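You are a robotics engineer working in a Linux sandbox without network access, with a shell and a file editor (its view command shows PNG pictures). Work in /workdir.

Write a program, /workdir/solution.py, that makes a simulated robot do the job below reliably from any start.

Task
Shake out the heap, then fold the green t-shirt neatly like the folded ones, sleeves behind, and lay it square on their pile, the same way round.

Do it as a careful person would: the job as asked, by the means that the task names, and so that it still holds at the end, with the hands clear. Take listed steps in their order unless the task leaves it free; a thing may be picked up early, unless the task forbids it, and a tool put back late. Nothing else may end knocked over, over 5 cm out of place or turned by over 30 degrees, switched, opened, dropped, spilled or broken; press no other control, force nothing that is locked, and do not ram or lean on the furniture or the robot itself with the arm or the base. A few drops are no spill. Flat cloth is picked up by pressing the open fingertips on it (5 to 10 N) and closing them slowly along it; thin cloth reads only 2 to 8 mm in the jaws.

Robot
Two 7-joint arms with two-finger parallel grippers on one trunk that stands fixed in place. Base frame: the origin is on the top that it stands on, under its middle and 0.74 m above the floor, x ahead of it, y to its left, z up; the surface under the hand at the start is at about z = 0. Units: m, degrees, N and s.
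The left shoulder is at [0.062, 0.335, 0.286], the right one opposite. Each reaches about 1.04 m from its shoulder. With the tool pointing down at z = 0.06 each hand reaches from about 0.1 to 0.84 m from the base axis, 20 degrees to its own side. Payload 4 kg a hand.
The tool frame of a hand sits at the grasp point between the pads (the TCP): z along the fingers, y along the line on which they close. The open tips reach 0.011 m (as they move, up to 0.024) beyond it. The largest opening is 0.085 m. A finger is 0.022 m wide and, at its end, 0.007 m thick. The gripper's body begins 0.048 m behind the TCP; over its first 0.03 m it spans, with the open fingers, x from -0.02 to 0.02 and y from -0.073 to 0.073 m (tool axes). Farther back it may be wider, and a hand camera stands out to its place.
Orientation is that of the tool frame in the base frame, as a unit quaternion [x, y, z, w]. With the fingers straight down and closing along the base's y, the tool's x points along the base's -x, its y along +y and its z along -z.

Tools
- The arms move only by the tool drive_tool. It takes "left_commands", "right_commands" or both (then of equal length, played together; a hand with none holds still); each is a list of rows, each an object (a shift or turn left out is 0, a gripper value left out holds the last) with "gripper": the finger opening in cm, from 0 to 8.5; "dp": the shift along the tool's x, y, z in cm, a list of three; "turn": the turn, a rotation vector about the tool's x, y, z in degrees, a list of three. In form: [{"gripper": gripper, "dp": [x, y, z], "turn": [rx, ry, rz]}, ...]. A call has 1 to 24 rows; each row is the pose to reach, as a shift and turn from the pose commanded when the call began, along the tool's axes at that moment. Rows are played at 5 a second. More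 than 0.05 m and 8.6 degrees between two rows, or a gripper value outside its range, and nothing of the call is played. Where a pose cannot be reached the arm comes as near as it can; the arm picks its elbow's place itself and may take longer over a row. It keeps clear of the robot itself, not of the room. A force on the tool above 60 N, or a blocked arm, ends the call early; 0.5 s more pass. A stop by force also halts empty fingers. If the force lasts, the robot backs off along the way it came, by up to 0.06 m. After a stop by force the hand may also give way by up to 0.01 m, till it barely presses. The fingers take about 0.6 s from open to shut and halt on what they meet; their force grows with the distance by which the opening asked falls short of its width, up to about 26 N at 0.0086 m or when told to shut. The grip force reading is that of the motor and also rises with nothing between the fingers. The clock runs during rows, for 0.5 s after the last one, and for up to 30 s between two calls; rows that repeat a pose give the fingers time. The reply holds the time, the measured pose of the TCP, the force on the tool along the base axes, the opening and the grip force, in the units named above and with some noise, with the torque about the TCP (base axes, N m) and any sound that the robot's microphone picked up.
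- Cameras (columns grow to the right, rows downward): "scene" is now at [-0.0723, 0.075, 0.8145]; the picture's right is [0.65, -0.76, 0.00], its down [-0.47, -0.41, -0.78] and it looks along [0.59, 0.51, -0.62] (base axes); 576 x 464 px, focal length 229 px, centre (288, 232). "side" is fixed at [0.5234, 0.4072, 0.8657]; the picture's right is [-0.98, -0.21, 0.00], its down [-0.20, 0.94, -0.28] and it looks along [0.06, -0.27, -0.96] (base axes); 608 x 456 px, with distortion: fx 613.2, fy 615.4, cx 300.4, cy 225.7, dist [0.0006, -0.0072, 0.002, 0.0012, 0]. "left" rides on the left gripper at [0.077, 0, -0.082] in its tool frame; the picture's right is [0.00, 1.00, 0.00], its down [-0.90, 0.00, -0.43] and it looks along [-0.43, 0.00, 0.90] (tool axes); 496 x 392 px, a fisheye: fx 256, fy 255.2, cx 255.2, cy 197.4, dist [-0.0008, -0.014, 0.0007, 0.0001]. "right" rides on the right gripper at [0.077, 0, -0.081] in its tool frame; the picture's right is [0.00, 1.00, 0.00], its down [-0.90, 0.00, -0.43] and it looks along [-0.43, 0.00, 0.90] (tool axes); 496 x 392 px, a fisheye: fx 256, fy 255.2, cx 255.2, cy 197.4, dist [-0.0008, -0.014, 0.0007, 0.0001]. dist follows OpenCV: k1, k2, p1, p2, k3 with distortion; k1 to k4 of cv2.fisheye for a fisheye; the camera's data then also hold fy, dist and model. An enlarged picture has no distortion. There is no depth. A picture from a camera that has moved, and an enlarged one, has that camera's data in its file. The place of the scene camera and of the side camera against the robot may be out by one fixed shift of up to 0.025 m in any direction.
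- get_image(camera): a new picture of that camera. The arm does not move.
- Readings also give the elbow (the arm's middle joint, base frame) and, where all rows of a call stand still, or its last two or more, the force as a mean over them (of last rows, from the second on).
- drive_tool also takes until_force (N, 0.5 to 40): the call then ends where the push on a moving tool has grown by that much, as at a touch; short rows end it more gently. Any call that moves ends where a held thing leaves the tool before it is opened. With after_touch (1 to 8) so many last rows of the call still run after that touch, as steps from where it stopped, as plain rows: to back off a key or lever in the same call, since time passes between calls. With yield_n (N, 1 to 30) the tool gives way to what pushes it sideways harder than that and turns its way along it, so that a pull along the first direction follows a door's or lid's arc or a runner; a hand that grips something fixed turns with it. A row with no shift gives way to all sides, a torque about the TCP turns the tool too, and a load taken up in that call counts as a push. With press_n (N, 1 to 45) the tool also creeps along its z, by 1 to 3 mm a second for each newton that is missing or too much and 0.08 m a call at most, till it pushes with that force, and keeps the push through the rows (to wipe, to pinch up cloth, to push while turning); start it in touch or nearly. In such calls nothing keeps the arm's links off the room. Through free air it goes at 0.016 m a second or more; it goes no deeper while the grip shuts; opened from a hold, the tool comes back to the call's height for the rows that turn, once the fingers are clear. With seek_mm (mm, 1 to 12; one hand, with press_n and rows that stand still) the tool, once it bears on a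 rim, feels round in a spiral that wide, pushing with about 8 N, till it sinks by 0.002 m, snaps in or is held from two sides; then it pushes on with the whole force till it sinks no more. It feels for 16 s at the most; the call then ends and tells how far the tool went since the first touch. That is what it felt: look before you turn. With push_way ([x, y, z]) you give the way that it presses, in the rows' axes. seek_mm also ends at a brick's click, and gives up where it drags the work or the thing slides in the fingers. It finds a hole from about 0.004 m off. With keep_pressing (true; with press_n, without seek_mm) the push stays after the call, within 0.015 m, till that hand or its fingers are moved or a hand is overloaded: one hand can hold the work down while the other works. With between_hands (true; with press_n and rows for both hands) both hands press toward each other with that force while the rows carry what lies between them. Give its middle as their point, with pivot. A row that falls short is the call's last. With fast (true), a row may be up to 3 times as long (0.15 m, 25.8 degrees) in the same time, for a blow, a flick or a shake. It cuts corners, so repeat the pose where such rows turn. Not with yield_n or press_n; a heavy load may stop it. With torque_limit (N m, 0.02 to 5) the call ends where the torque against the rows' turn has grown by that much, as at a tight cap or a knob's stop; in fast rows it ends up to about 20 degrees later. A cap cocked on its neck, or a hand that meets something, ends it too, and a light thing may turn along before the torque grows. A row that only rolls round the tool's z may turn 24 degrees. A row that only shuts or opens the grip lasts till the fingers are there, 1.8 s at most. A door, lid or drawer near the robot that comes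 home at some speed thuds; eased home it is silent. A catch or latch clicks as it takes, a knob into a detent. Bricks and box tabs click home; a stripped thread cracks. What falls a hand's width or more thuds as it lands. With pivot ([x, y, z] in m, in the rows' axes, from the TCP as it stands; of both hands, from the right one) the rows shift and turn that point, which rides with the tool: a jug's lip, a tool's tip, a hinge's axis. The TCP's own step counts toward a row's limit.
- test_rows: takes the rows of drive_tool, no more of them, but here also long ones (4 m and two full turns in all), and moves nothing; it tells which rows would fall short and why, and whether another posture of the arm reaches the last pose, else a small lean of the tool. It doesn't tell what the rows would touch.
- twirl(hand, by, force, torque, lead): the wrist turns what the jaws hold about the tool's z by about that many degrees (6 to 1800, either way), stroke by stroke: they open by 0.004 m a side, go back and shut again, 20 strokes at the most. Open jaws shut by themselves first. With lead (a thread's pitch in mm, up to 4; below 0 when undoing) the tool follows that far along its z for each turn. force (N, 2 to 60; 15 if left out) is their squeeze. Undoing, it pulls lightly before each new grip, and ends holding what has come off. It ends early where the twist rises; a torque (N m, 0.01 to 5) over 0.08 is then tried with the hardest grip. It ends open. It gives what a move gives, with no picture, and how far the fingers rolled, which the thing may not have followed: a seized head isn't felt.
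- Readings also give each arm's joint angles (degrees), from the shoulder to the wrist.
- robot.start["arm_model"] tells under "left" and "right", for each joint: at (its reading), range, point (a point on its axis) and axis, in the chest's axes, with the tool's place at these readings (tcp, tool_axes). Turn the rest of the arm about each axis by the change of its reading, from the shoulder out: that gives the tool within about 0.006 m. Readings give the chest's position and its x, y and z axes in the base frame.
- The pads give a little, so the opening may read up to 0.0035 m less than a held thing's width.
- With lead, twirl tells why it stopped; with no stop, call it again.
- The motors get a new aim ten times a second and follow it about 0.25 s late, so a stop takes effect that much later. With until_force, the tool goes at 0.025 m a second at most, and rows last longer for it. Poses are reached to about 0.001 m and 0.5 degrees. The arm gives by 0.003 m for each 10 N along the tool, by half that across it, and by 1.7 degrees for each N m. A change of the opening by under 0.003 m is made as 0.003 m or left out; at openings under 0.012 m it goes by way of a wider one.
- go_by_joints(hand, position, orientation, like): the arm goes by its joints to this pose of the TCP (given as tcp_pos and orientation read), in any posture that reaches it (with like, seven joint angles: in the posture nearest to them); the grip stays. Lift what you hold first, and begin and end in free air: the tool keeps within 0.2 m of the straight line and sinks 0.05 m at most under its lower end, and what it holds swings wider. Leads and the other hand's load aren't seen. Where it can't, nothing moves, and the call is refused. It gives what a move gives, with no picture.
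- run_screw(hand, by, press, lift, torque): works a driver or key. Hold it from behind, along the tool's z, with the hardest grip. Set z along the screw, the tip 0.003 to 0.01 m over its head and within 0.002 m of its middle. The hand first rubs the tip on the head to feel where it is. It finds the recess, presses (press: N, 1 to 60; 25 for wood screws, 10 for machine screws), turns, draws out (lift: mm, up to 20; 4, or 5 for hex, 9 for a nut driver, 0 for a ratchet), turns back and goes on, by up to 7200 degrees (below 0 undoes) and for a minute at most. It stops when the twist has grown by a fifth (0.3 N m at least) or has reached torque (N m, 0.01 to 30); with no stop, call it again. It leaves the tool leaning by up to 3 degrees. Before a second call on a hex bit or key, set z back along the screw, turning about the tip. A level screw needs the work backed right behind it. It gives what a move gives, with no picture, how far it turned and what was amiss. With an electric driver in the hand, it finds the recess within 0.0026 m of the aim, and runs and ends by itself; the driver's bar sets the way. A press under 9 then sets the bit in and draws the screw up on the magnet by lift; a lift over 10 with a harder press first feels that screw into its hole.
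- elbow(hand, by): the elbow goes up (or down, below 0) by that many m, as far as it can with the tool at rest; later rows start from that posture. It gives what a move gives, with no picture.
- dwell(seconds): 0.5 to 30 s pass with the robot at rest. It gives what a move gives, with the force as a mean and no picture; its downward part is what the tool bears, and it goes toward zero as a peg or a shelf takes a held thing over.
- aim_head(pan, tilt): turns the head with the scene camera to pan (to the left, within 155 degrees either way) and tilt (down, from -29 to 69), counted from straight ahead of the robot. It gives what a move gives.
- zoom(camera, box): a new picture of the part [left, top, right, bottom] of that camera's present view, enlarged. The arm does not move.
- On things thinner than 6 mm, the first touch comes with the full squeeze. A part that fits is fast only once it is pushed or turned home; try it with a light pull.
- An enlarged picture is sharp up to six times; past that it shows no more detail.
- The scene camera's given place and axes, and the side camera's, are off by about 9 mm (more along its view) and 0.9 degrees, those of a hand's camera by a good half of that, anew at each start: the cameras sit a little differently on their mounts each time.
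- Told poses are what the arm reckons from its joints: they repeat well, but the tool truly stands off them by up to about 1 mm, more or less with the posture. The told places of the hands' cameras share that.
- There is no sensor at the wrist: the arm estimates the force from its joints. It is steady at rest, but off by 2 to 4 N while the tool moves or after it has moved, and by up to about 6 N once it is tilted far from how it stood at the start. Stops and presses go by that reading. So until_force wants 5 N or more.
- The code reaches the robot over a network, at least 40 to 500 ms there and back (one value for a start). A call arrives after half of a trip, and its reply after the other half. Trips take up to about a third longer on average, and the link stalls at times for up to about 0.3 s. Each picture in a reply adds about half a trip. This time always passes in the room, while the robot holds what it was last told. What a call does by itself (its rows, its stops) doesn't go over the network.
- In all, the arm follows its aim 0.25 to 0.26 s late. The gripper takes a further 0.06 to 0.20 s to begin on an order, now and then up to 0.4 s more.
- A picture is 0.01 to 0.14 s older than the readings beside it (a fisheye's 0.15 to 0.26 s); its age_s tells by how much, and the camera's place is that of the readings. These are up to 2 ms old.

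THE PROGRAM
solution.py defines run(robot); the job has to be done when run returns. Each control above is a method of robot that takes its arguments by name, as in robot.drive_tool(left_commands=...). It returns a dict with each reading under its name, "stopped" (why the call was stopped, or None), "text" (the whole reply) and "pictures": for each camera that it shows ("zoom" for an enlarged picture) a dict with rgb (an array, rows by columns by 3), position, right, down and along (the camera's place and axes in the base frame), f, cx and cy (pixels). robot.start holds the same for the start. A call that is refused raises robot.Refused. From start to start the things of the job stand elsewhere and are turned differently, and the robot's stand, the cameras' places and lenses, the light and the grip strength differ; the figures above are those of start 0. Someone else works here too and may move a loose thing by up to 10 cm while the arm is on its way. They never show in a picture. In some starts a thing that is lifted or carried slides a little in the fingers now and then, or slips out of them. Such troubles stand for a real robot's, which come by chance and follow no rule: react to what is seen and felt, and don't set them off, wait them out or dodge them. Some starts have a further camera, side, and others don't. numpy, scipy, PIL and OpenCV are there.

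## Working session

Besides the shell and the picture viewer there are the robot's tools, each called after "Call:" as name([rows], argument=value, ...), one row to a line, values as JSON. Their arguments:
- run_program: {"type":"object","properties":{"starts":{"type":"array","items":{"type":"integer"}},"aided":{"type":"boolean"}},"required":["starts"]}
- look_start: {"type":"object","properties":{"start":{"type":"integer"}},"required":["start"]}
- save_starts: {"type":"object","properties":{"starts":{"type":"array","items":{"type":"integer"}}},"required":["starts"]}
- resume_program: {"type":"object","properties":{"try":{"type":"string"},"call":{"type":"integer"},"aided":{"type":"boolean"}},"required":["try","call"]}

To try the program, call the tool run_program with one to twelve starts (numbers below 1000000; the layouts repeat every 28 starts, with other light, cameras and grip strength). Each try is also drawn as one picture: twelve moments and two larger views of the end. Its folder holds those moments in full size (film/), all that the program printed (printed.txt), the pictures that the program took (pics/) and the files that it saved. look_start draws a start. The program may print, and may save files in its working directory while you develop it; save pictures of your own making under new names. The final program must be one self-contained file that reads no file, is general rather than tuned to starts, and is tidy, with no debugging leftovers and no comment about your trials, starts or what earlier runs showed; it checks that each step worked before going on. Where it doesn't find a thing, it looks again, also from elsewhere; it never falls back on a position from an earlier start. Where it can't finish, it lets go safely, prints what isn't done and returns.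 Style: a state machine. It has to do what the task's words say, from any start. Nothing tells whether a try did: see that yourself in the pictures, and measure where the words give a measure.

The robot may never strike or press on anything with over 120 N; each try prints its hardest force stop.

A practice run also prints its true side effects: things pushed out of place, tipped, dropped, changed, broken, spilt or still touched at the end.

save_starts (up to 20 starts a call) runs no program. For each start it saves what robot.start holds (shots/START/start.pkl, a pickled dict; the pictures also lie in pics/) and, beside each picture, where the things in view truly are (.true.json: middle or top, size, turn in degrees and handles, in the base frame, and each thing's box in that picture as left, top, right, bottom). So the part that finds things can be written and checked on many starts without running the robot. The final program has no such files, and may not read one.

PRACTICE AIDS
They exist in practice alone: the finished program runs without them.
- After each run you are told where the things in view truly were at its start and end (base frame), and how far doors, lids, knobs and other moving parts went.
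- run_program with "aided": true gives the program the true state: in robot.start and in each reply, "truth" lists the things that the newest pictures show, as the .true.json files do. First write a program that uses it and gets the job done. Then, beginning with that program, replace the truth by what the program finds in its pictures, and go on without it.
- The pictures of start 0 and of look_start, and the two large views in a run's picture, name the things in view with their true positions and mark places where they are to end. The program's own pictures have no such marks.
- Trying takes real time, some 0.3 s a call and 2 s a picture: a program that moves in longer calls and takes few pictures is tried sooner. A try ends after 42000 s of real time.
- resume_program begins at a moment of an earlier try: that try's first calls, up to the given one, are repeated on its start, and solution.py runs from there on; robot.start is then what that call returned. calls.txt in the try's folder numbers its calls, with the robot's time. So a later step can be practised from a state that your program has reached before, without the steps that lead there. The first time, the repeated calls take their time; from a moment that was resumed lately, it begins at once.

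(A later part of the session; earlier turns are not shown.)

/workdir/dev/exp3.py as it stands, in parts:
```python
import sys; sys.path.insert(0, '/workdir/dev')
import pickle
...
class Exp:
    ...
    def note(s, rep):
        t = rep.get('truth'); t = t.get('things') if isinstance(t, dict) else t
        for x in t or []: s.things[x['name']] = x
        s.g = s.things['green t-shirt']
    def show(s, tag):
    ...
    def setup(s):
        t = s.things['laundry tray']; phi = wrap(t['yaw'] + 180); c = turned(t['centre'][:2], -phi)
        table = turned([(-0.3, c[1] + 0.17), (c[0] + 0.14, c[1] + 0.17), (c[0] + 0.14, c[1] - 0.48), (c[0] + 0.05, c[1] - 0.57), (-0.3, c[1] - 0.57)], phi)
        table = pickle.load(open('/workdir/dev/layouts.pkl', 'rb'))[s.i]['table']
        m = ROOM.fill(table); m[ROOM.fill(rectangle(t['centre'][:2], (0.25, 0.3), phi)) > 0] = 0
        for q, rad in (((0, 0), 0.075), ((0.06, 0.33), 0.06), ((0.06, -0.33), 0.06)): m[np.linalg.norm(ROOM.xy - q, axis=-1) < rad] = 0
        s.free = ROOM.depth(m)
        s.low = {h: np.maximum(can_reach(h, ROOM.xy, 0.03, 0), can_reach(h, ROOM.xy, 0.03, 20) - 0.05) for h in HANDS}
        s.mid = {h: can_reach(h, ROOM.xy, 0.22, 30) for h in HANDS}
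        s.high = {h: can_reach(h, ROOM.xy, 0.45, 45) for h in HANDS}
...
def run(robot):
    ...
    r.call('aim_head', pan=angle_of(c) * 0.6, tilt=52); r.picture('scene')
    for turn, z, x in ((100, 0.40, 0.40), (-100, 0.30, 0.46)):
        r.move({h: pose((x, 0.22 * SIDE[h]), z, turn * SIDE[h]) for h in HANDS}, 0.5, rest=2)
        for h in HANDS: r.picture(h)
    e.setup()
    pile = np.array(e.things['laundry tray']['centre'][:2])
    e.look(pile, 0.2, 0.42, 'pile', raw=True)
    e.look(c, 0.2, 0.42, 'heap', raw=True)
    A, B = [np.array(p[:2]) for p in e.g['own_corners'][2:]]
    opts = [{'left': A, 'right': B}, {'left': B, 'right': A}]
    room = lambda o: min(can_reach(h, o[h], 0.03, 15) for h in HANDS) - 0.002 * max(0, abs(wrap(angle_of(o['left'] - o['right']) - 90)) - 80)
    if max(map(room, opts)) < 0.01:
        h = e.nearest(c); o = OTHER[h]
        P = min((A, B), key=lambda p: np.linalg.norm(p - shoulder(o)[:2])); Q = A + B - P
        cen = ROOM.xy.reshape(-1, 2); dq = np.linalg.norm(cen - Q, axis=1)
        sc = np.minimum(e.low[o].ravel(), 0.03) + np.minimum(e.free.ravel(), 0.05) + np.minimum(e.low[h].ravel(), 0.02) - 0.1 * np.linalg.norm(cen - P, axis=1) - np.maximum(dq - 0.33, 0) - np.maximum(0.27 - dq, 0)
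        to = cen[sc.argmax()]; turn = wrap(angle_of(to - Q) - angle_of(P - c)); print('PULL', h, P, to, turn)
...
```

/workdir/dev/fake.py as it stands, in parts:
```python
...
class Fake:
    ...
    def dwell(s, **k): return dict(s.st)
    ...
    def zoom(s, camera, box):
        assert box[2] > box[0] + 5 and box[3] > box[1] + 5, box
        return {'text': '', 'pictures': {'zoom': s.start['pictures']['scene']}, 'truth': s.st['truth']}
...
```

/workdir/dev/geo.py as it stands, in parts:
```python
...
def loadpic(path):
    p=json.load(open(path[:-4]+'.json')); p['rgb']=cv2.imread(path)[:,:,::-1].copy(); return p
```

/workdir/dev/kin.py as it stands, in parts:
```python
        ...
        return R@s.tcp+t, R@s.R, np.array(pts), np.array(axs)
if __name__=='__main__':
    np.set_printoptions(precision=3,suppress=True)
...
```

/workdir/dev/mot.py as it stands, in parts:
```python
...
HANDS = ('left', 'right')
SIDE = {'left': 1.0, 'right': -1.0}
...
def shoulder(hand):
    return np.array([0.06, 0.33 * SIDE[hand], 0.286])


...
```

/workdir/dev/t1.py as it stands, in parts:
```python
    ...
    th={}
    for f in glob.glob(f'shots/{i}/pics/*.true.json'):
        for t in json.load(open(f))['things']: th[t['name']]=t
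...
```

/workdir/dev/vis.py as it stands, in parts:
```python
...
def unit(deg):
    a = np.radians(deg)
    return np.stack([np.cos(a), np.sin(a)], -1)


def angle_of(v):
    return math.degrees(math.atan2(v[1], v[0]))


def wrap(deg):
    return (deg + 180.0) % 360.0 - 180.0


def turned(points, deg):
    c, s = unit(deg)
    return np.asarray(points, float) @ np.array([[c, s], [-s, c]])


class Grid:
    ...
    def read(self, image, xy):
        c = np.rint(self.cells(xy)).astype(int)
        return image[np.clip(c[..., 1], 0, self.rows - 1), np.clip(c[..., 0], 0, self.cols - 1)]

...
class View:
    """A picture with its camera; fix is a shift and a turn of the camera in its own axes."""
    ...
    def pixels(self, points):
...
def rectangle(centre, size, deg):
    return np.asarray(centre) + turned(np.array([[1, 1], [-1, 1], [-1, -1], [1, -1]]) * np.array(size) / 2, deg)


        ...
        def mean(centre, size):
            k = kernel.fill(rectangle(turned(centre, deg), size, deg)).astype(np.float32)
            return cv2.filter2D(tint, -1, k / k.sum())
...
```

```bash
cd /workdir; cat > dev/o3.py <<'E'
import sys; sys.path.insert(0,'/workdir/dev')
import json, glob, numpy as np, cv2
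from vis import *
from geo import loadpic
def truths(run):
    out={}
    for l in open(run+'/log.jsonl'):
        d=json.loads(l); t=d['rep'].get('truth')
        if t:
            t=t.get('things') if isinstance(t,dict) else t
            out[d['n']]={x['name']:x for x in t}
    return out
def rect(view, c, deg, half, res, z):
    n=int(2*half/res); u=(np.arange(n)-n/2)*res
    X,Y=np.meshgrid(u,-u)
    xy=np.asarray(c)[:2]+turned(np.dstack([X,Y]),deg-90)
    uv=view.pixels(np.dstack([xy,np.full(X.shape,z)])).astype(np.float32)
    return cv2.remap(view.rgb,uv[...,0],uv[...,1],cv2.INTER_CUBIC)
def marks(im,half,res,step=0.05):
    im=im.copy(); n=im.shape[0]
    for a in np.arange(-0.3,0.31,step):
        for b in np.arange(-0.3,0.31,step):
            cv2.circle(im,(int(round(n/2+a/res)),int(round(n/2+b/res))),1 if abs(a)>1e-6 and abs(b)>1e-6 else 2,(255,0,0),-1)
    return im
if __name__=='__main__':
    ims=[]
    for s,n in ((14,58),(2,58),(24,57),(9,50),(0,57),(27,57)):
        run=f'runs/006_start{s}'; T=truths(run); f=f'{run}/pics/{n:03d}_zoom.png'
        zs=sorted(glob.glob(run+'/pics/*zoom.png')); k=zs.index(f)
        zn=[json.loads(l)['n'] for l in open(run+'/log.jsonl') if json.loads(l)['name']=='zoom'][k]
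        g=T[zn]['green t-shirt']; hem=np.mean(g['own_corners'][:2],0)[:2]; neck=np.array(g['neck'][:2])
        deg=angle_of(neck-hem); c=neck-0.2*unit(deg)
        im=marks(rect(View(loadpic(f)),c,deg,0.3,0.001,0.003),0.3,0.001)
        for p in g['own_corners']+[g['neck']]:
            q=turned(np.array(p[:2])-c,90-deg); cv2.circle(im,(int(300+q[0]*1000),int(300-q[1]*1000)),4,(0,0,255),1)
        ims.append(im)
    cv2.imwrite('view/a.jpg',np.vstack([np.hstack(ims[:3]),np.hstack(ims[3:])])[:,:,::-1])
E
python3 dev/o3.py
```

```text
(no output)
```

View /workdir/view/a.jpg

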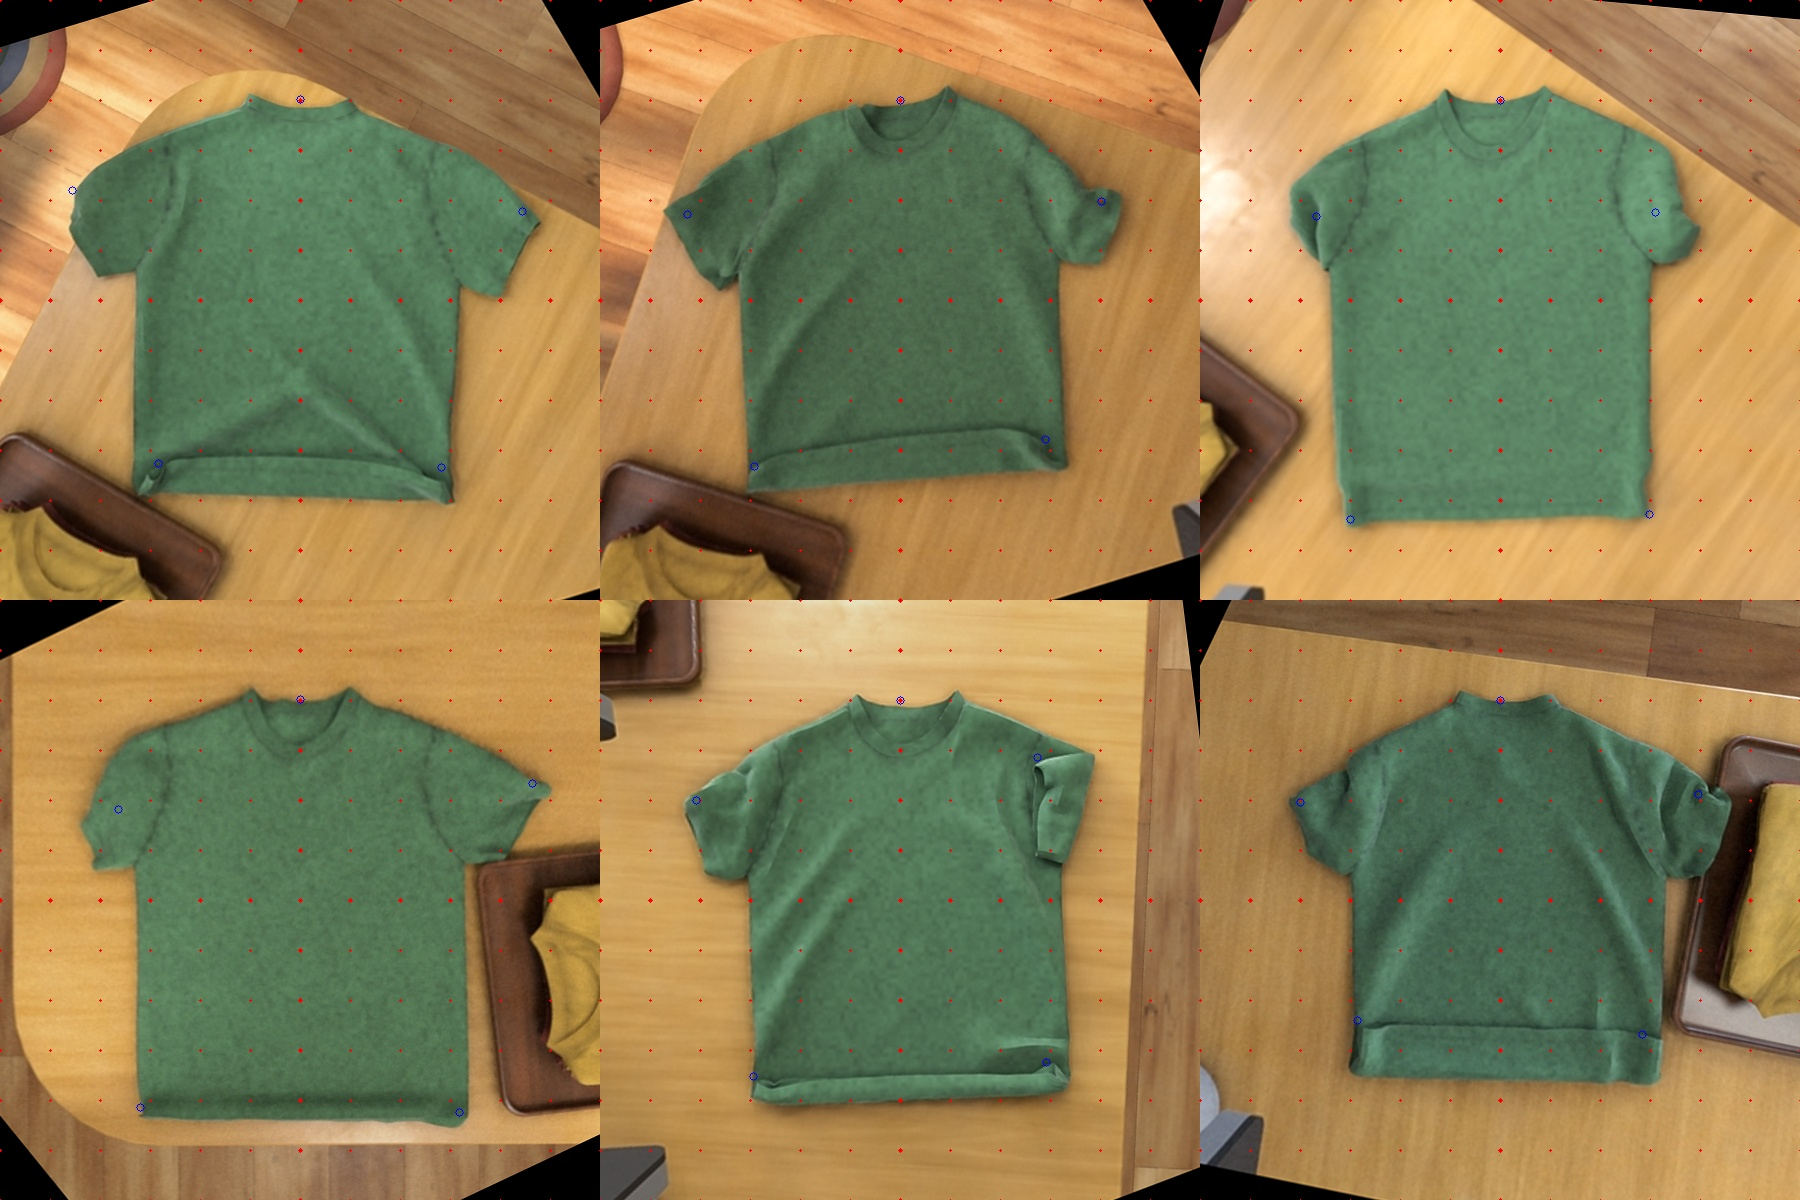

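```bash
cd /workdir; cat > dev/o4.py <<'E'
import sys; sys.path.insert(0,'/workdir/dev')
import json, glob, pickle
from mot import *
import matplotlib
E
python3 dev/o4.py 2>&1 | tail -1; cat > dev/o4.py <<'E'
import sys; sys.path.insert(0,'/workdir/dev')
import json, glob, pickle
from mot import *
L=pickle.load(open('dev/layouts.pkl','rb'))
print(L[0])
ims=[]
for i in range(28):
    th={}
    for f in glob.glob(f'shots/{i}/pics/*.true.json'):
        for x in json.load(open(f))['things']: th[x['name']]=x
    y=th.get('folded yellow t-shirt') or th.get('laundry tray'); c=np.array(y['centre'][:2]); phi=wrap(y['yaw']+180)
    up=unit(phi-90); w=unit(phi)
    cs={'cn':c+0.1*up-0.085*w,'cf':c+0.1*up+0.085*w,'fn':c-0.1*up-0.085*w,'ff':c-0.1*up+0.085*w}
    print(i, 'phi %4.0f'%phi, c, ' R:',' '.join('%s %.2f'%(k,np.linalg.norm(p-shoulder('right')[:2])) for k,p in cs.items()),'  L:',' '.join('%s %.2f'%(k,np.linalg.norm(p-shoulder('left')[:2])) for k,p in cs.items()))
    im=np.full((330,260,3),255,np.uint8)
    def px(p): p=np.atleast_2d(p); return np.rint(np.stack([130-(p[:,1]-0.1)*150,230-p[:,0]*200*0.75],-1)).astype(np.int32)
    cv2.fillPoly(im,[px(L[i]['table'])],(150,210,240)); cv2.fillPoly(im,[px(rectangle(c,(0.25,0.3),phi))],(40,60,110)); cv2.fillPoly(im,[px(rectangle(c,(0.189,0.229),phi))],(0,200,230))
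    cv2.circle(im,tuple(px(c+0.1*up)[0]),3,(0,0,255),-1)
    cv2.circle(im,tuple(px(th['green t-shirt']['centre'][:2])[0]),17,(60,140,60),-1)
    for q in ((0,0),(0.06,0.33),(0.06,-0.33)): cv2.circle(im,tuple(px(q)[0]),8,(0,0,0),-1)
    for h in HANDS:
        for r in (0.72,0.9): cv2.circle(im,tuple(px(shoulder(h)[:2])[0]),int(r*150),(255,0,0) if h=='left' else (0,0,255),1)
    cv2.putText(im,str(i),(5,100),0,0.7,(0,0,0),2); ims.append(im[70:])
cv2.imwrite('view/a.png',np.vstack([np.hstack(ims[k:k+7]) for k in range(0,28,7)]))
E
python3 dev/o4.py
```

```text
ModuleNotFoundError: No module named 'matplotlib'
{'table': array([[-0.41012193, -0.01414214],
       [ 0.33234019,  0.72831998],
       [ 0.43133514,  0.72831998],
       [ 0.90509668,  0.25455844],
       [ 0.90509668,  0.15556349],
       [ 0.16263456, -0.58689863]]), 'tray': (1, array([0.402, 0.541]), -40.0), 'green': array([0.6093133 , 0.32691304])}
0 phi   51 [0.403 0.537]  R: cn 0.82 cf 0.99 fn 0.89 ff 1.05   L: cn 0.38 cf 0.52 fn 0.29 ff 0.46Traceback (most recent call last):
  File "/workdir/dev/o4.py", line 11, in <module>
    y=th.get('folded yellow t-shirt') or th.get('laundry tray'); c=np.array(y['centre'][:2]); phi=wrap(y['yaw']+180)
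                                                                            ~^^^^^^^^^^
TypeError: 'NoneType' object is not subscriptable
```

View /workdir/view/a.png

```text
The path /workdir/view/a.png does not exist. Please provide a valid path.
```

```bash
cd /workdir; python3 - <<'E'
import re
s=open('dev/o4.py').read()
s=s.replace("y=th.get('folded yellow t-shirt') or th.get('laundry tray'); c=np.array(y['centre'][:2]); phi=wrap(y['yaw']+180)",
"y=th.get('folded yellow t-shirt') or th.get('laundry tray') or {'centre':list(np.round(L[i]['tray'][1],3)),'yaw':L[i]['tray'][2]-90}; c=np.array(y['centre'][:2]); phi=wrap(y['yaw']+180); phi=phi if abs(phi)<90 else wrap(phi+180)")
s=s.replace("th['green t-shirt']['centre'][:2]","L[i]['green']")
open('dev/o4.py','w').write(s)
E
python3 dev/o4.py | tail -28
```

```text
0 phi   51 [0.403 0.537]  R: cn 0.82 cf 0.99 fn 0.89 ff 1.05   L: cn 0.38 cf 0.52 fn 0.29 ff 0.46
1 phi  -48 [ 0.68 -0.27]  R: cn 0.49 cf 0.61 fn 0.67 ff 0.75   L: cn 0.78 cf 0.95 fn 0.79 ff 0.96
2 phi   50 [0.295 0.582]  R: cn 0.82 cf 0.98 fn 0.92 ff 1.06   L: cn 0.28 cf 0.45 fn 0.27 ff 0.44
3 phi   40 [0.327 0.532]  R: cn 0.78 cf 0.93 fn 0.89 ff 1.03   L: cn 0.28 cf 0.44 fn 0.26 ff 0.43
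4 phi   38 [0.181 0.536]  R: cn 0.74 cf 0.88 fn 0.89 ff 1.01   L: cn 0.14 cf 0.31 fn 0.23 ff 0.36
5 phi   45 [0.319 0.614]  R: cn 0.86 cf 1.01 fn 0.96 ff 1.10   L: cn 0.31 cf 0.48 fn 0.32 ff 0.48
6 phi    0 [0.578 0.179]  R: cn 0.60 cf 0.73 fn 0.75 ff 0.86   L: cn 0.50 cf 0.65 fn 0.44 ff 0.61
7 phi    3 [0.55  0.201]  R: cn 0.59 cf 0.73 fn 0.74 ff 0.85   L: cn 0.47 cf 0.62 fn 0.40 ff 0.57
8 phi    0 [0.572 0.185]  R: cn 0.60 cf 0.73 fn 0.75 ff 0.86   L: cn 0.49 cf 0.65 fn 0.43 ff 0.60
9 phi    7 [0.556 0.208]  R: cn 0.60 cf 0.74 fn 0.74 ff 0.86   L: cn 0.48 cf 0.63 fn 0.40 ff 0.57
10 phi   54 [0.323 0.453]  R: cn 0.72 cf 0.89 fn 0.78 ff 0.94   L: cn 0.29 cf 0.42 fn 0.17 ff 0.34
11 phi   38 [0.352 0.636]  R: cn 0.88 cf 1.03 fn 1.01 ff 1.14   L: cn 0.34 cf 0.50 fn 0.37 ff 0.53
12 phi  -48 [ 0.68 -0.27]  R: cn 0.49 cf 0.61 fn 0.67 ff 0.75   L: cn 0.78 cf 0.95 fn 0.79 ff 0.96
13 phi   42 [0.297 0.503]  R: cn 0.74 cf 0.89 fn 0.86 ff 0.99   L: cn 0.24 cf 0.40 fn 0.22 ff 0.38
14 phi   46 [0.326 0.643]  R: cn 0.89 cf 1.04 fn 0.99 ff 1.13   L: cn 0.33 cf 0.50 fn 0.35 ff 0.51
15 phi   46 [0.227 0.593]  R: cn 0.81 cf 0.96 fn 0.93 ff 1.06   L: cn 0.22 cf 0.39 fn 0.27 ff 0.42
16 phi  -39 [ 0.609 -0.194]  R: cn 0.43 cf 0.55 fn 0.61 ff 0.70   L: cn 0.69 cf 0.86 fn 0.67 ff 0.84
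17 phi   49 [0.245 0.599]  R: cn 0.83 cf 0.98 fn 0.93 ff 1.07   L: cn 0.25 cf 0.41 fn 0.28 ff 0.43
18 phi    5 [0.545 0.172]  R: cn 0.57 cf 0.71 fn 0.71 ff 0.83   L: cn 0.49 cf 0.63 fn 0.40 ff 0.56
19 phi   47 [0.354 0.587]  R: cn 0.85 cf 1.01 fn 0.94 ff 1.08   L: cn 0.33 cf 0.49 fn 0.31 ff 0.48
20 phi   45 [0.27  0.533]  R: cn 0.76 cf 0.92 fn 0.88 ff 1.01   L: cn 0.23 cf 0.39 fn 0.23 ff 0.39
21 phi    6 [0.564 0.173]  R: cn 0.58 cf 0.73 fn 0.72 ff 0.84   L: cn 0.51 cf 0.65 fn 0.41 ff 0.58
22 phi   52 [0.188 0.524]  R: cn 0.74 cf 0.90 fn 0.85 ff 0.99   L: cn 0.17 cf 0.33 fn 0.19 ff 0.34
23 phi   48 [0.271 0.511]  R: cn 0.75 cf 0.90 fn 0.85 ff 0.99   L: cn 0.23 cf 0.39 fn 0.20 ff 0.37
24 phi   43 [0.424 0.598]  R: cn 0.88 cf 1.04 fn 0.97 ff 1.12   L: cn 0.39 cf 0.56 fn 0.37 ff 0.54
25 phi    5 [0.595 0.208]  R: cn 0.63 cf 0.77 fn 0.77 ff 0.89   L: cn 0.51 cf 0.66 fn 0.44 ff 0.61
26 phi   52 [0.285 0.557]  R: cn 0.80 cf 0.96 fn 0.89 ff 1.03   L: cn 0.27 cf 0.43 fn 0.24 ff 0.41
27 phi  -47 [ 0.632 -0.235]  R: cn 0.45 cf 0.56 fn 0.63 ff 0.71   L: cn 0.72 cf 0.89 fn 0.73 ff 0.90
```

View /workdir/view/a.png

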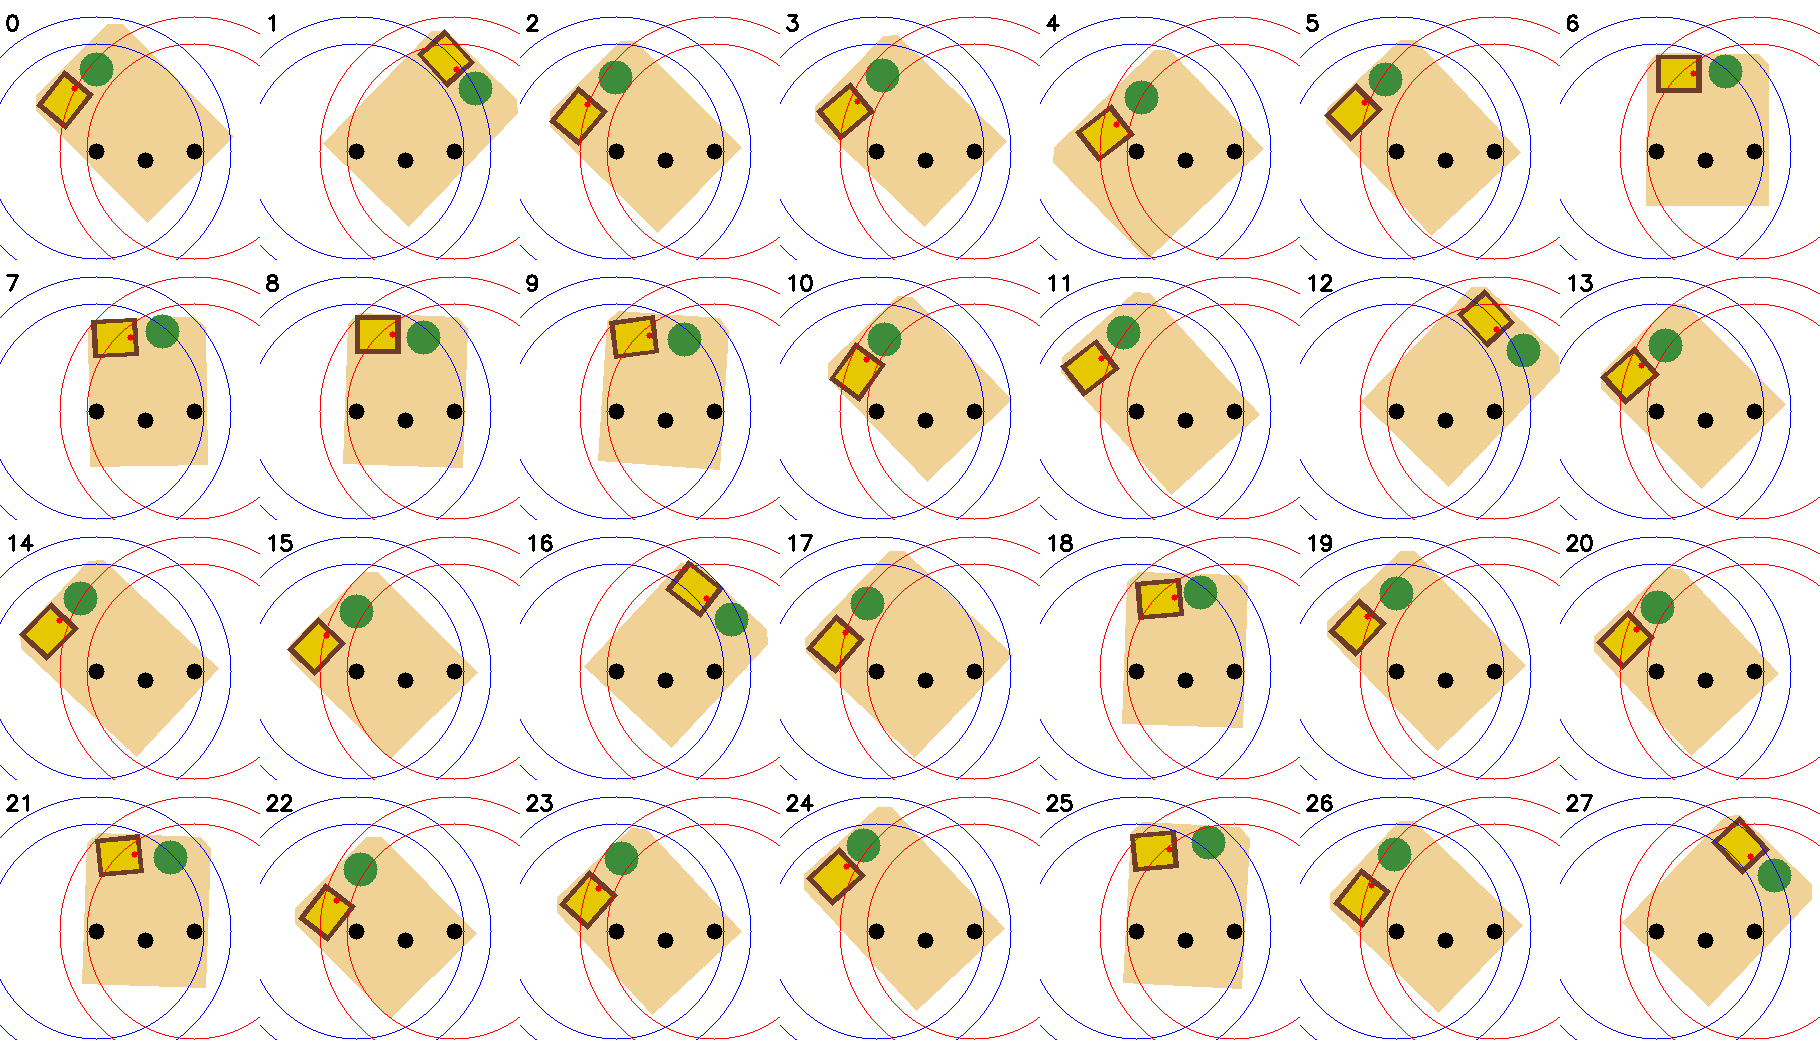

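```bash
cd /workdir; cp solution.py dev/sol_exp3.py; cat > solution.py <<'E'
import time, os
def run(robot):
    t=time.time()
    robot.dwell(seconds=5)
    r=robot.test_rows(left_commands=[{'dp':[0,0,10]},{'dp':[70,0,10]}], right_commands=[{'dp':[0,0,10]},{'dp':[0,60,10]}])
    print(os.getcwd(), round(t)%10000, round(time.time())%10000, list(r.keys())[:8], r['text'][:900])
E
```

```text
(no output)
```

Call:
resume_program(try="006_start6", call=2)

```text
start 6: the program ran to its end; ended at 22 s after 2 calls; force stops 0; side effects: none; picture: runs/007_start6/film.png
truly, at the start (base frame, m): green t-shirt middle [0.59, -0.135, 0.032], its own corners (two of the hem, then the upper outer ends) [[0.667, -0.153, 0.001], [0.595, -0.14, 0.001], [0.57, -0.026, 0.001], [0.62, -0.224, 0.001]], the middle of its top edge [0.516, -0.089, 0.005], 21% lying open; folded yellow t-shirt middle [0.578, 0.179, 0.037], turned -180.0 degrees; folded red t-shirt middle [0.581, 0.18, 0.016], turned 178.0 degrees; laundry tray middle [0.581, 0.182, 0.007], turned 179.0 degrees
truly, at the end (base frame, m): green t-shirt middle [0.59, -0.135, 0.032], its own corners (two of the hem, then the upper outer ends) [[0.667, -0.153, 0.001], [0.595, -0.14, 0.001], [0.57, -0.026, 0.001], [0.62, -0.224, 0.001]], the middle of its top edge [0.516, -0.089, 0.005], 21% lying open; folded yellow t-shirt middle [0.578, 0.179, 0.037], turned -180.0 degrees
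/workdir/runs/007_start6 5074 5088 ['stopped', 'text', 'left hand would fall short', 'pictures'] left hand would fall short: row 2 (row 2: joint 4 at its end (1 is at the shoulder); short by 0.38 m and 0.0 degrees; no clear posture reaches the last pose from here)
```

Call:
resume_program(try="006_start7", call=2)

```text
start 7: the program ran to its end; ended at 23 s after 2 calls; force stops 0; side effects: none; picture: runs/008_start7/film.png
truly, at the start (base frame, m): green t-shirt middle [0.595, -0.12, 0.032], its own corners (two of the hem, then the upper outer ends) [[0.673, -0.106, 0.001], [0.602, -0.123, 0.001], [0.534, -0.028, 0.001], [0.659, -0.19, 0.001]], the middle of its top edge [0.509, -0.108, 0.005], 21% lying open; folded yellow t-shirt middle [0.55, 0.201, 0.037], turned -177.0 degrees; folded red t-shirt middle [0.554, 0.201, 0.016], turned -180.0 degrees; laundry tray middle [0.553, 0.204, 0.007], turned -178.0 degrees
truly, at the end (base frame, m): green t-shirt middle [0.595, -0.12, 0.032], its own corners (two of the hem, then the upper outer ends) [[0.673, -0.106, 0.001], [0.602, -0.123, 0.001], [0.534, -0.028, 0.001], [0.659, -0.19, 0.001]], the middle of its top edge [0.509, -0.108, 0.005], 21% lying open; folded yellow t-shirt middle [0.55, 0.201, 0.037], turned -177.0 degrees; folded red t-shirt middle [0.554, 0.201, 0.016], turned -180.0 degrees; laundry tray middle [0.553, 0.204, 0.007], turned -178.0 degrees
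/workdir/runs/008_start7 5194 5208 ['stopped', 'text', 'left hand would fall short', 'pictures'] left hand would fall short: row 2 (row 2: joint 4 at its end (1 is at the shoulder); short by 0.38 m and 0.0 degrees; no clear posture reaches the last pose from here)
```

Call:
resume_program(try="006_start7", call=2)

```text
start 7: the program ran to its end; ended at 23 s after 2 calls; force stops 0; side effects: none; picture: runs/009_start7/film.png
truly, at the start (base frame, m): green t-shirt middle [0.595, -0.12, 0.032], its own corners (two of the hem, then the upper outer ends) [[0.673, -0.106, 0.001], [0.602, -0.123, 0.001], [0.534, -0.028, 0.001], [0.659, -0.19, 0.001]], the middle of its top edge [0.509, -0.108, 0.005], 21% lying open; folded yellow t-shirt middle [0.55, 0.201, 0.037], turned -177.0 degrees; folded red t-shirt middle [0.554, 0.201, 0.016], turned -180.0 degrees; laundry tray middle [0.553, 0.204, 0.007], turned -178.0 degrees
truly, at the end (base frame, m): green t-shirt middle [0.595, -0.12, 0.032], its own corners (two of the hem, then the upper outer ends) [[0.673, -0.106, 0.001], [0.602, -0.123, 0.001], [0.534, -0.028, 0.001], [0.659, -0.19, 0.001]], the middle of its top edge [0.509, -0.108, 0.005], 21% lying open; folded yellow t-shirt middle [0.55, 0.201, 0.037], turned -177.0 degrees; folded red t-shirt middle [0.554, 0.201, 0.016], turned -180.0 degrees; laundry tray middle [0.553, 0.204, 0.007], turned -178.0 degrees
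/workdir/runs/009_start7 5322 5337 ['stopped', 'text', 'left hand would fall short', 'pictures'] left hand would fall short: row 2 (row 2: joint 4 at its end (1 is at the shoulder); short by 0.38 m and 0.0 degrees; no clear posture reaches the last pose from here)
```

```bash
ls /workdir/runs
```

```text
003_start6
004_start6
005_start6
005_start7
005_start8
005_start9
006_start0
006_start14
006_start16
006_start2
006_start22
006_start24
006_start25
006_start27
006_start6
006_start7
006_start8
006_start9
007_start6
008_start7
009_start7
```

```bash
cd /workdir; cat > dev/o5.py <<'E'
import sys; sys.path.insert(0,'/workdir/dev')
import json
from mot import *
np.set_printoptions(precision=0,suppress=True,linewidth=200)
for s in (6,7,8,9,0,2,14,24,16,27):
    L=[json.loads(l) for l in open(f'runs/006_start{s}/log.jsonl')]
    sc=[i for i,d in enumerate(L) if d['name']=='get_image' and d['kw'].get('camera')=='scene']
    i=sc[2]; print('start',s)
    for d in L[i-3:i+3]:
        r=d['rep']
        if d['name']!='drive_tool': continue
        t=r.get('truth'); t=t.get('things') if isinstance(t,dict) else t
        g=[x for x in t if x['name']=='green t-shirt']
        if not g: continue
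        g=g[0]; C=np.array(g['own_corners'][:2]); out=''
        l=np.array(r['left_tcp_pos'])-r['right_tcp_pos']; l/=np.linalg.norm(l); f=np.array([l[1],-l[0],0])
        for h in HANDS:
            p=np.array(r[h+'_tcp_pos']); c=C[np.linalg.norm(C-p,axis=1).argmin()]-p
            out+=' %s z%3.0f w%4.1f F%5.1f corner(f,out,up) %s'%(h[0],p[2]*1000,r[h+'_grip_width']*1000,r[h+'_force'][2],np.array([c@f,c@l*SIDE[h],c[2]])*1000)
        print('  ',d['n'],'real %3.0f'%d['real'],'span %3.0f'%(1000*np.linalg.norm(np.array(r['left_tcp_pos'])-r['right_tcp_pos'])),out,np.array(g['centre'])*1000)
E
python3 dev/o5.py
```

```text
start 6
   31 real  25 span 295  l z 26 w55.2 F  0.9 corner(f,out,up) [ 19.  12. -16.] r z 25 w55.2 F  1.1 corner(f,out,up) [ 21.  12. -23.] [ 412. -206.    7.]
   32 real 221 span 288  l z 27 w 2.3 F  0.5 corner(f,out,up) [ 10.   1. -10.] r z 27 w 3.2 F  3.0 corner(f,out,up) [ 20.   1. -21.] [ 415. -207.    7.]
   33 real 180 span 282  l z470 w 2.3 F -1.2 corner(f,out,up) [ 10.   1. -10.] r z470 w 3.2 F  0.8 corner(f,out,up) [ 20.   2. -21.] [ 240. -211.  257.]
   35 real 159 span 282  l z 32 w 2.3 F -0.7 corner(f,out,up) [11. -0. -8.] r z 30 w 3.2 F  0.7 corner(f,out,up) [ 20.   2. -22.] [ 501. -207.    5.]
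   36 real  22 span 286  l z 72 w49.9 F -1.6 corner(f,out,up) [ 20.   3. -58.] r z 72 w50.4 F -0.1 corner(f,out,up) [ 19.   6. -73.] [ 501. -207.    5.]
start 7
   31 real  21 span 294  l z 26 w55.2 F  0.1 corner(f,out,up) [ 20.  12. -16.] r z 26 w55.2 F  0.6 corner(f,out,up) [ 19.  12. -24.] [ 417. -205.    7.]
   32 real 261 span 284  l z 26 w 3.7 F  6.3 corner(f,out,up) [ 19.   1. -14.] r z 27 w 3.7 F  7.0 corner(f,out,up) [ 20.   1. -24.] [ 421. -205.    7.]
   33 real 184 span 279  l z467 w 3.7 F -2.5 corner(f,out,up) [ 20.   2. -15.] r z467 w 3.7 F  0.5 corner(f,out,up) [ 21.   1. -23.] [ 201. -185.  262.]
   35 real 113 span 278  l z 33 w 3.7 F -1.6 corner(f,out,up) [ 20.   2. -15.] r z 32 w 3.7 F -0.5 corner(f,out,up) [ 21.   2. -23.] [ 461. -137.    6.]
   36 real  28 span 284  l z 71 w50.8 F -2.0 corner(f,out,up) [ 20.  11. -60.] r z 71 w49.9 F  0.9 corner(f,out,up) [ 25.   4. -69.] [ 461. -136.    5.]
start 8
   31 real  40 span 289  l z 26 w55.2 F -0.3 corner(f,out,up) [ 19.  13. -13.] r z 26 w55.2 F  1.9 corner(f,out,up) [ 19.  13. -24.] [ 419. -209.    7.]
   32 real 130 span 278  l z 26 w 3.2 F  6.9 corner(f,out,up) [ 19.   2. -12.] r z 26 w 3.2 F  7.0 corner(f,out,up) [ 19.  -1. -25.] [ 423. -208.    7.]
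   33 real 131 span 273  l z466 w 3.2 F -0.9 corner(f,out,up) [ 19.   2. -13.] r z468 w 3.2 F  0.7 corner(f,out,up) [ 19.  -0. -24.] [ 220. -140.  263.]
   35 real 114 span 275  l z 34 w 3.2 F  0.1 corner(f,out,up) [ 19.   2. -13.] r z 29 w 3.2 F  1.5 corner(f,out,up) [ 19.  -0. -24.] [ 479. -139.    6.]
   36 real  64 span 285  l z 72 w50.0 F -0.8 corner(f,out,up) [ 20.   3. -59.] r z 69 w49.6 F  0.7 corner(f,out,up) [ 21.   0. -67.] [ 478. -140.    5.]
start 9
   31 real   9 span 279  l z 26 w55.1 F  2.0 corner(f,out,up) [ 11.  19. -15.] r z 26 w55.1 F  0.2 corner(f,out,up) [ 12.  21. -24.] [ 418. -182.    7.]
   32 real  78 span 279  l z 27 w 3.0 F  2.6 corner(f,out,up) [  1.  17. -13.] r z 27 w 3.0 F  3.1 corner(f,out,up) [  1.  18. -20.] [ 432. -182.    7.]
   33 real  82 span 281  l z468 w 3.0 F  0.5 corner(f,out,up) [  2.  16. -12.] r z470 w 3.0 F -0.4 corner(f,out,up) [  1.  18. -20.] [ 261. -122.  245.]
   35 real 143 span 283  l z 32 w 3.0 F -0.2 corner(f,out,up) [  2.  16. -12.] r z 32 w 3.0 F -0.6 corner(f,out,up) [  1.  18. -20.] [ 483. -121.    5.]
   36 real  55 span 283  l z 72 w50.2 F  0.8 corner(f,out,up) [ 22.  17. -64.] r z 72 w50.2 F  1.0 corner(f,out,up) [ 15.  18. -64.] [ 483. -121.    4.]
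start 0
   37 real  25 span 266  l z 26 w54.7 F -1.1 corner(f,out,up) [ 12.  20. -24.] r z 25 w55.0 F  0.2 corner(f,out,up) [ 11.  19. -16.] [347. 114.   8.]
   38 real 182 span 263  l z 26 w 3.5 F  8.0 corner(f,out,up) [  1.  13. -25.] r z 27 w 7.0 F  7.9 corner(f,out,up) [  5.  17. -16.] [366. 110.   8.]
   39 real  97 span 272  l z467 w 3.5 F -0.8 corner(f,out,up) [  0.  14. -25.] r z466 w 3.2 F -0.3 corner(f,out,up) [13. 15. -8.] [611. 248. 253.]
   41 real 135 span 265  l z 32 w 3.5 F  0.0 corner(f,out,up) [  1.  13. -25.] r z 34 w 3.2 F  0.5 corner(f,out,up) [  3.  12. -16.] [443.  54.   6.]
   42 real  44 span 265  l z 74 w49.9 F -0.1 corner(f,out,up) [  7.  16. -66.] r z 73 w50.6 F  0.9 corner(f,out,up) [  5.  13. -57.] [443.  54.   5.]
start 2
   37 real  12 span 291  l z 25 w55.1 F  0.0 corner(f,out,up) [ 14.  15. -18.] r z 26 w55.1 F -0.1 corner(f,out,up) [ 14.  16. -23.] [443. 297.   8.]
   38 real 121 span 289  l z 26 w 3.3 F  0.6 corner(f,out,up) [ -1.   2. -20.] r z 27 w 4.3 F  1.2 corner(f,out,up) [  1.   1. -22.] [456. 287.   8.]
   39 real 114 span 280  l z470 w 3.3 F  0.1 corner(f,out,up) [ 10.   5. -17.] r z469 w 4.3 F -0.1 corner(f,out,up) [  9.  -9. -19.] [744. 174. 254.]
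   41 real 208 span 277  l z 30 w 3.3 F  1.5 corner(f,out,up) [ -1.   2. -20.] r z 32 w 4.3 F -0.3 corner(f,out,up) [  1.   1. -22.] [496. 247.   5.]
   42 real  58 span 278  l z 71 w49.5 F -1.0 corner(f,out,up) [  8.  12. -63.] r z 72 w49.5 F -0.7 corner(f,out,up) [  7.   2. -66.] [496. 247.   5.]
start 14
   37 real  12 span 284  l z 24 w54.7 F  0.8 corner(f,out,up) [ 15.  15. -17.] r z 26 w55.3 F  0.1 corner(f,out,up) [ 15.  16. -24.] [446. 310.   8.]
   38 real 195 span 279  l z 25 w 3.6 F  6.3 corner(f,out,up) [  3.  -1. -14.] r z 26 w 4.7 F  6.8 corner(f,out,up) [  1.  -1. -23.] [458. 305.   7.]
   39 real 138 span 273  l z466 w 3.2 F -0.2 corner(f,out,up) [12.  2. -8.] r z462 w 3.2 F  1.4 corner(f,out,up) [ 11. -13. -16.] [797. 240. 251.]
   41 real 127 span 269  l z 32 w 3.2 F  2.5 corner(f,out,up) [  4.  -2. -14.] r z 31 w 2.9 F  1.6 corner(f,out,up) [  1.  -0. -23.] [533. 318.   4.]
   42 real  45 span 268  l z 71 w50.0 F  0.5 corner(f,out,up) [ 12.   1. -51.] r z 71 w50.0 F -0.5 corner(f,out,up) [ 17.  14. -63.] [533. 318.   4.]
start 24
   37 real   9 span 285  l z 26 w55.1 F  0.4 corner(f,out,up) [-20.  12. -23.] r z 26 w54.8 F  0.8 corner(f,out,up) [-20.  12. -24.] [480.  80.   7.]
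   38 real  92 span 278  l z 26 w 3.7 F  5.0 corner(f,out,up) [-18.   1. -26.] r z 27 w 3.3 F -1.2 corner(f,out,up) [-19.   2. -24.] [479.  82.   7.]
   39 real 104 span 275  l z470 w 3.3 F -0.4 corner(f,out,up) [ -1.   3. -32.] r z467 w 3.3 F -1.0 corner(f,out,up) [ -4. -11. -29.] [789. 165. 274.]
   41 real 141 span 272  l z 32 w 3.3 F -0.2 corner(f,out,up) [-18.   1. -26.] r z 31 w 3.3 F -0.3 corner(f,out,up) [-18.   1. -25.] [517. 204.   5.]
   42 real  33 span 273  l z 73 w50.0 F  0.8 corner(f,out,up) [-21.   9. -71.] r z 70 w50.7 F -2.0 corner(f,out,up) [-24.  18. -68.] [517. 204.   5.]
start 16
   31 real  34 span 278  l z 26 w54.8 F -0.2 corner(f,out,up) [ 21.  12. -18.] r z 33 w56.5 F 10.0 corner(f,out,up) [ 17.  21. -10.] [405. -39.   9.]
   32 real 269 span 271  l z 27 w 2.7 F  7.0 corner(f,out,up) [ 18.   2. -14.] r z 31 w 8.5 F  7.0 corner(f,out,up) [ 20.   3. -14.] [402. -33.  10.]
   33 real 132 span 262  l z467 w 2.7 F -0.6 corner(f,out,up) [ 18.   1. -14.] r z462 w 3.5 F -2.6 corner(f,out,up) [23.  3.  1.] [556. 175. 253.]
   35 real 101 span 271  l z 32 w 2.7 F -1.4 corner(f,out,up) [ 19.   1. -14.] r z 34 w 3.5 F -1.4 corner(f,out,up) [ 20.   1. -12.] [424. -55.   9.]
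   36 real  85 span 278  l z 71 w50.5 F  0.9 corner(f,out,up) [ 21.   1. -52.] r z 74 w50.5 F  0.6 corner(f,out,up) [ 23.  -2. -52.] [423. -56.   8.]
start 27
   37 real   8 span 286  l z 25 w55.1 F  0.2 corner(f,out,up) [ 21.  12. -23.] r z 27 w55.1 F -0.1 corner(f,out,up) [ 20.  13. -25.] [352. -42.   8.]
   38 real  49 span 276  l z 26 w 3.6 F  7.7 corner(f,out,up) [ 18.   1. -21.] r z 26 w 3.6 F  7.0 corner(f,out,up) [ 19.   0. -25.] [357. -41.   8.]
   39 real  69 span 269  l z465 w 3.3 F -1.2 corner(f,out,up) [ 18.   1. -20.] r z462 w 3.3 F  0.0 corner(f,out,up) [30.  4. -9.] [564. 169. 257.]
   41 real 144 span 276  l z 34 w 3.3 F  0.1 corner(f,out,up) [ 18.   1. -21.] r z 31 w 3.3 F  1.6 corner(f,out,up) [ 18.   1. -25.] [395. -42.   6.]
   42 real  68 span 282  l z 74 w50.5 F -3.0 corner(f,out,up) [ 20.   1. -61.] r z 71 w50.2 F -1.0 corner(f,out,up) [ 19.   3. -64.] [396. -43.   6.]
```

```bash
cd /workdir; cat > dev/data.py <<'E'
import sys; sys.path.insert(0,'/workdir/dev')
import json, glob, os, re, numpy as np, cv2
from vis import *
from geo import loadpic
def zooms(run):
    """[(file, tag, truth dict)]"""
    L=[json.loads(l) for l in open(run+'/log.jsonl')]; Z=[d for d in L if d['name']=='zoom']
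    fs=sorted(glob.glob(run+'/pics/*zoom.png')); out=[]
    tags=[m for m in re.findall(r'^TRUTH (.*?) \{',open(run+'/printed.txt').read(),re.M) if 'hanging' not in m]
    for f,d,tag in zip(fs,Z,tags):
        t=d['rep'].get('truth'); t=t.get('things') if isinstance(t,dict) else t
        out.append((f,tag,{x['name']:x for x in t or []},d['kw']['camera']))
    return out
def rect(view, c, deg, half, res, z):
    n=int(2*half/res); u=(np.arange(n)-n/2)*res
    X,Y=np.meshgrid(u,-u)
    xy=np.asarray(c)[:2]+turned(np.dstack([X,Y]),deg-90)
    uv=view.pixels(np.dstack([xy,np.full(X.shape,z)])).astype(np.float32)
    return cv2.remap(view.rgb,uv[...,0],uv[...,1],cv2.INTER_CUBIC)
def marks(im,half,res,step=0.05):
    im=im.copy(); n=im.shape[0]
    for a in np.arange(-0.3,0.31,step):
        for b in np.arange(-0.3,0.31,step):
            cv2.circle(im,(int(round(n/2+a/res)),int(round(n/2+b/res))),1 if abs(a)>1e-6 and abs(b)>1e-6 else 2,(255,0,0),-1)
    return im
def sheet(ims,cols,out):
    ims=list(ims)
    while len(ims)%cols: ims.append(ims[0]*0)
    cv2.imwrite(out,np.vstack([np.hstack(ims[k:k+cols]) for k in range(0,len(ims),cols)])[:,:,::-1])
E
cat > dev/o6.py <<'E'
from data import *
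ims=[];P=[]
for run in sorted(glob.glob('runs/006*')):
    for f,tag,T,cam in zooms(run):
        if tag=='pile' and 'folded yellow t-shirt' in T:
            y=T['folded yellow t-shirt']; P.append(marks(rect(View(loadpic(f)),y['centre'],y['yaw']+90,0.18,0.0008,0.04),0.18,0.0008))
        if tag in('after hem','after shoulders'):
            g=T['green t-shirt']; hem=np.mean(g['own_corners'][:2],0)[:2]; neck=np.array(g['neck'][:2])
            deg=angle_of(neck-hem); ims.append(rect(View(loadpic(f)),neck-0.03*unit(deg),deg,0.09,0.0007,0.003))
sheet(ims,7,'view/a.jpg'); sheet(P[:8],4,'view/b.jpg')
E
cd dev; cd ..; PYTHONPATH=dev python3 dev/o6.py
```

```text
Traceback (most recent call last):
  File "/workdir/dev/o6.py", line 1, in <module>
    from data import *
  File "/workdir/dev/data.py", line 2, in <module>
    import json, glob, os, re, numpy as np, cv2
ModuleNotFoundError: No module named 'cv2'
```

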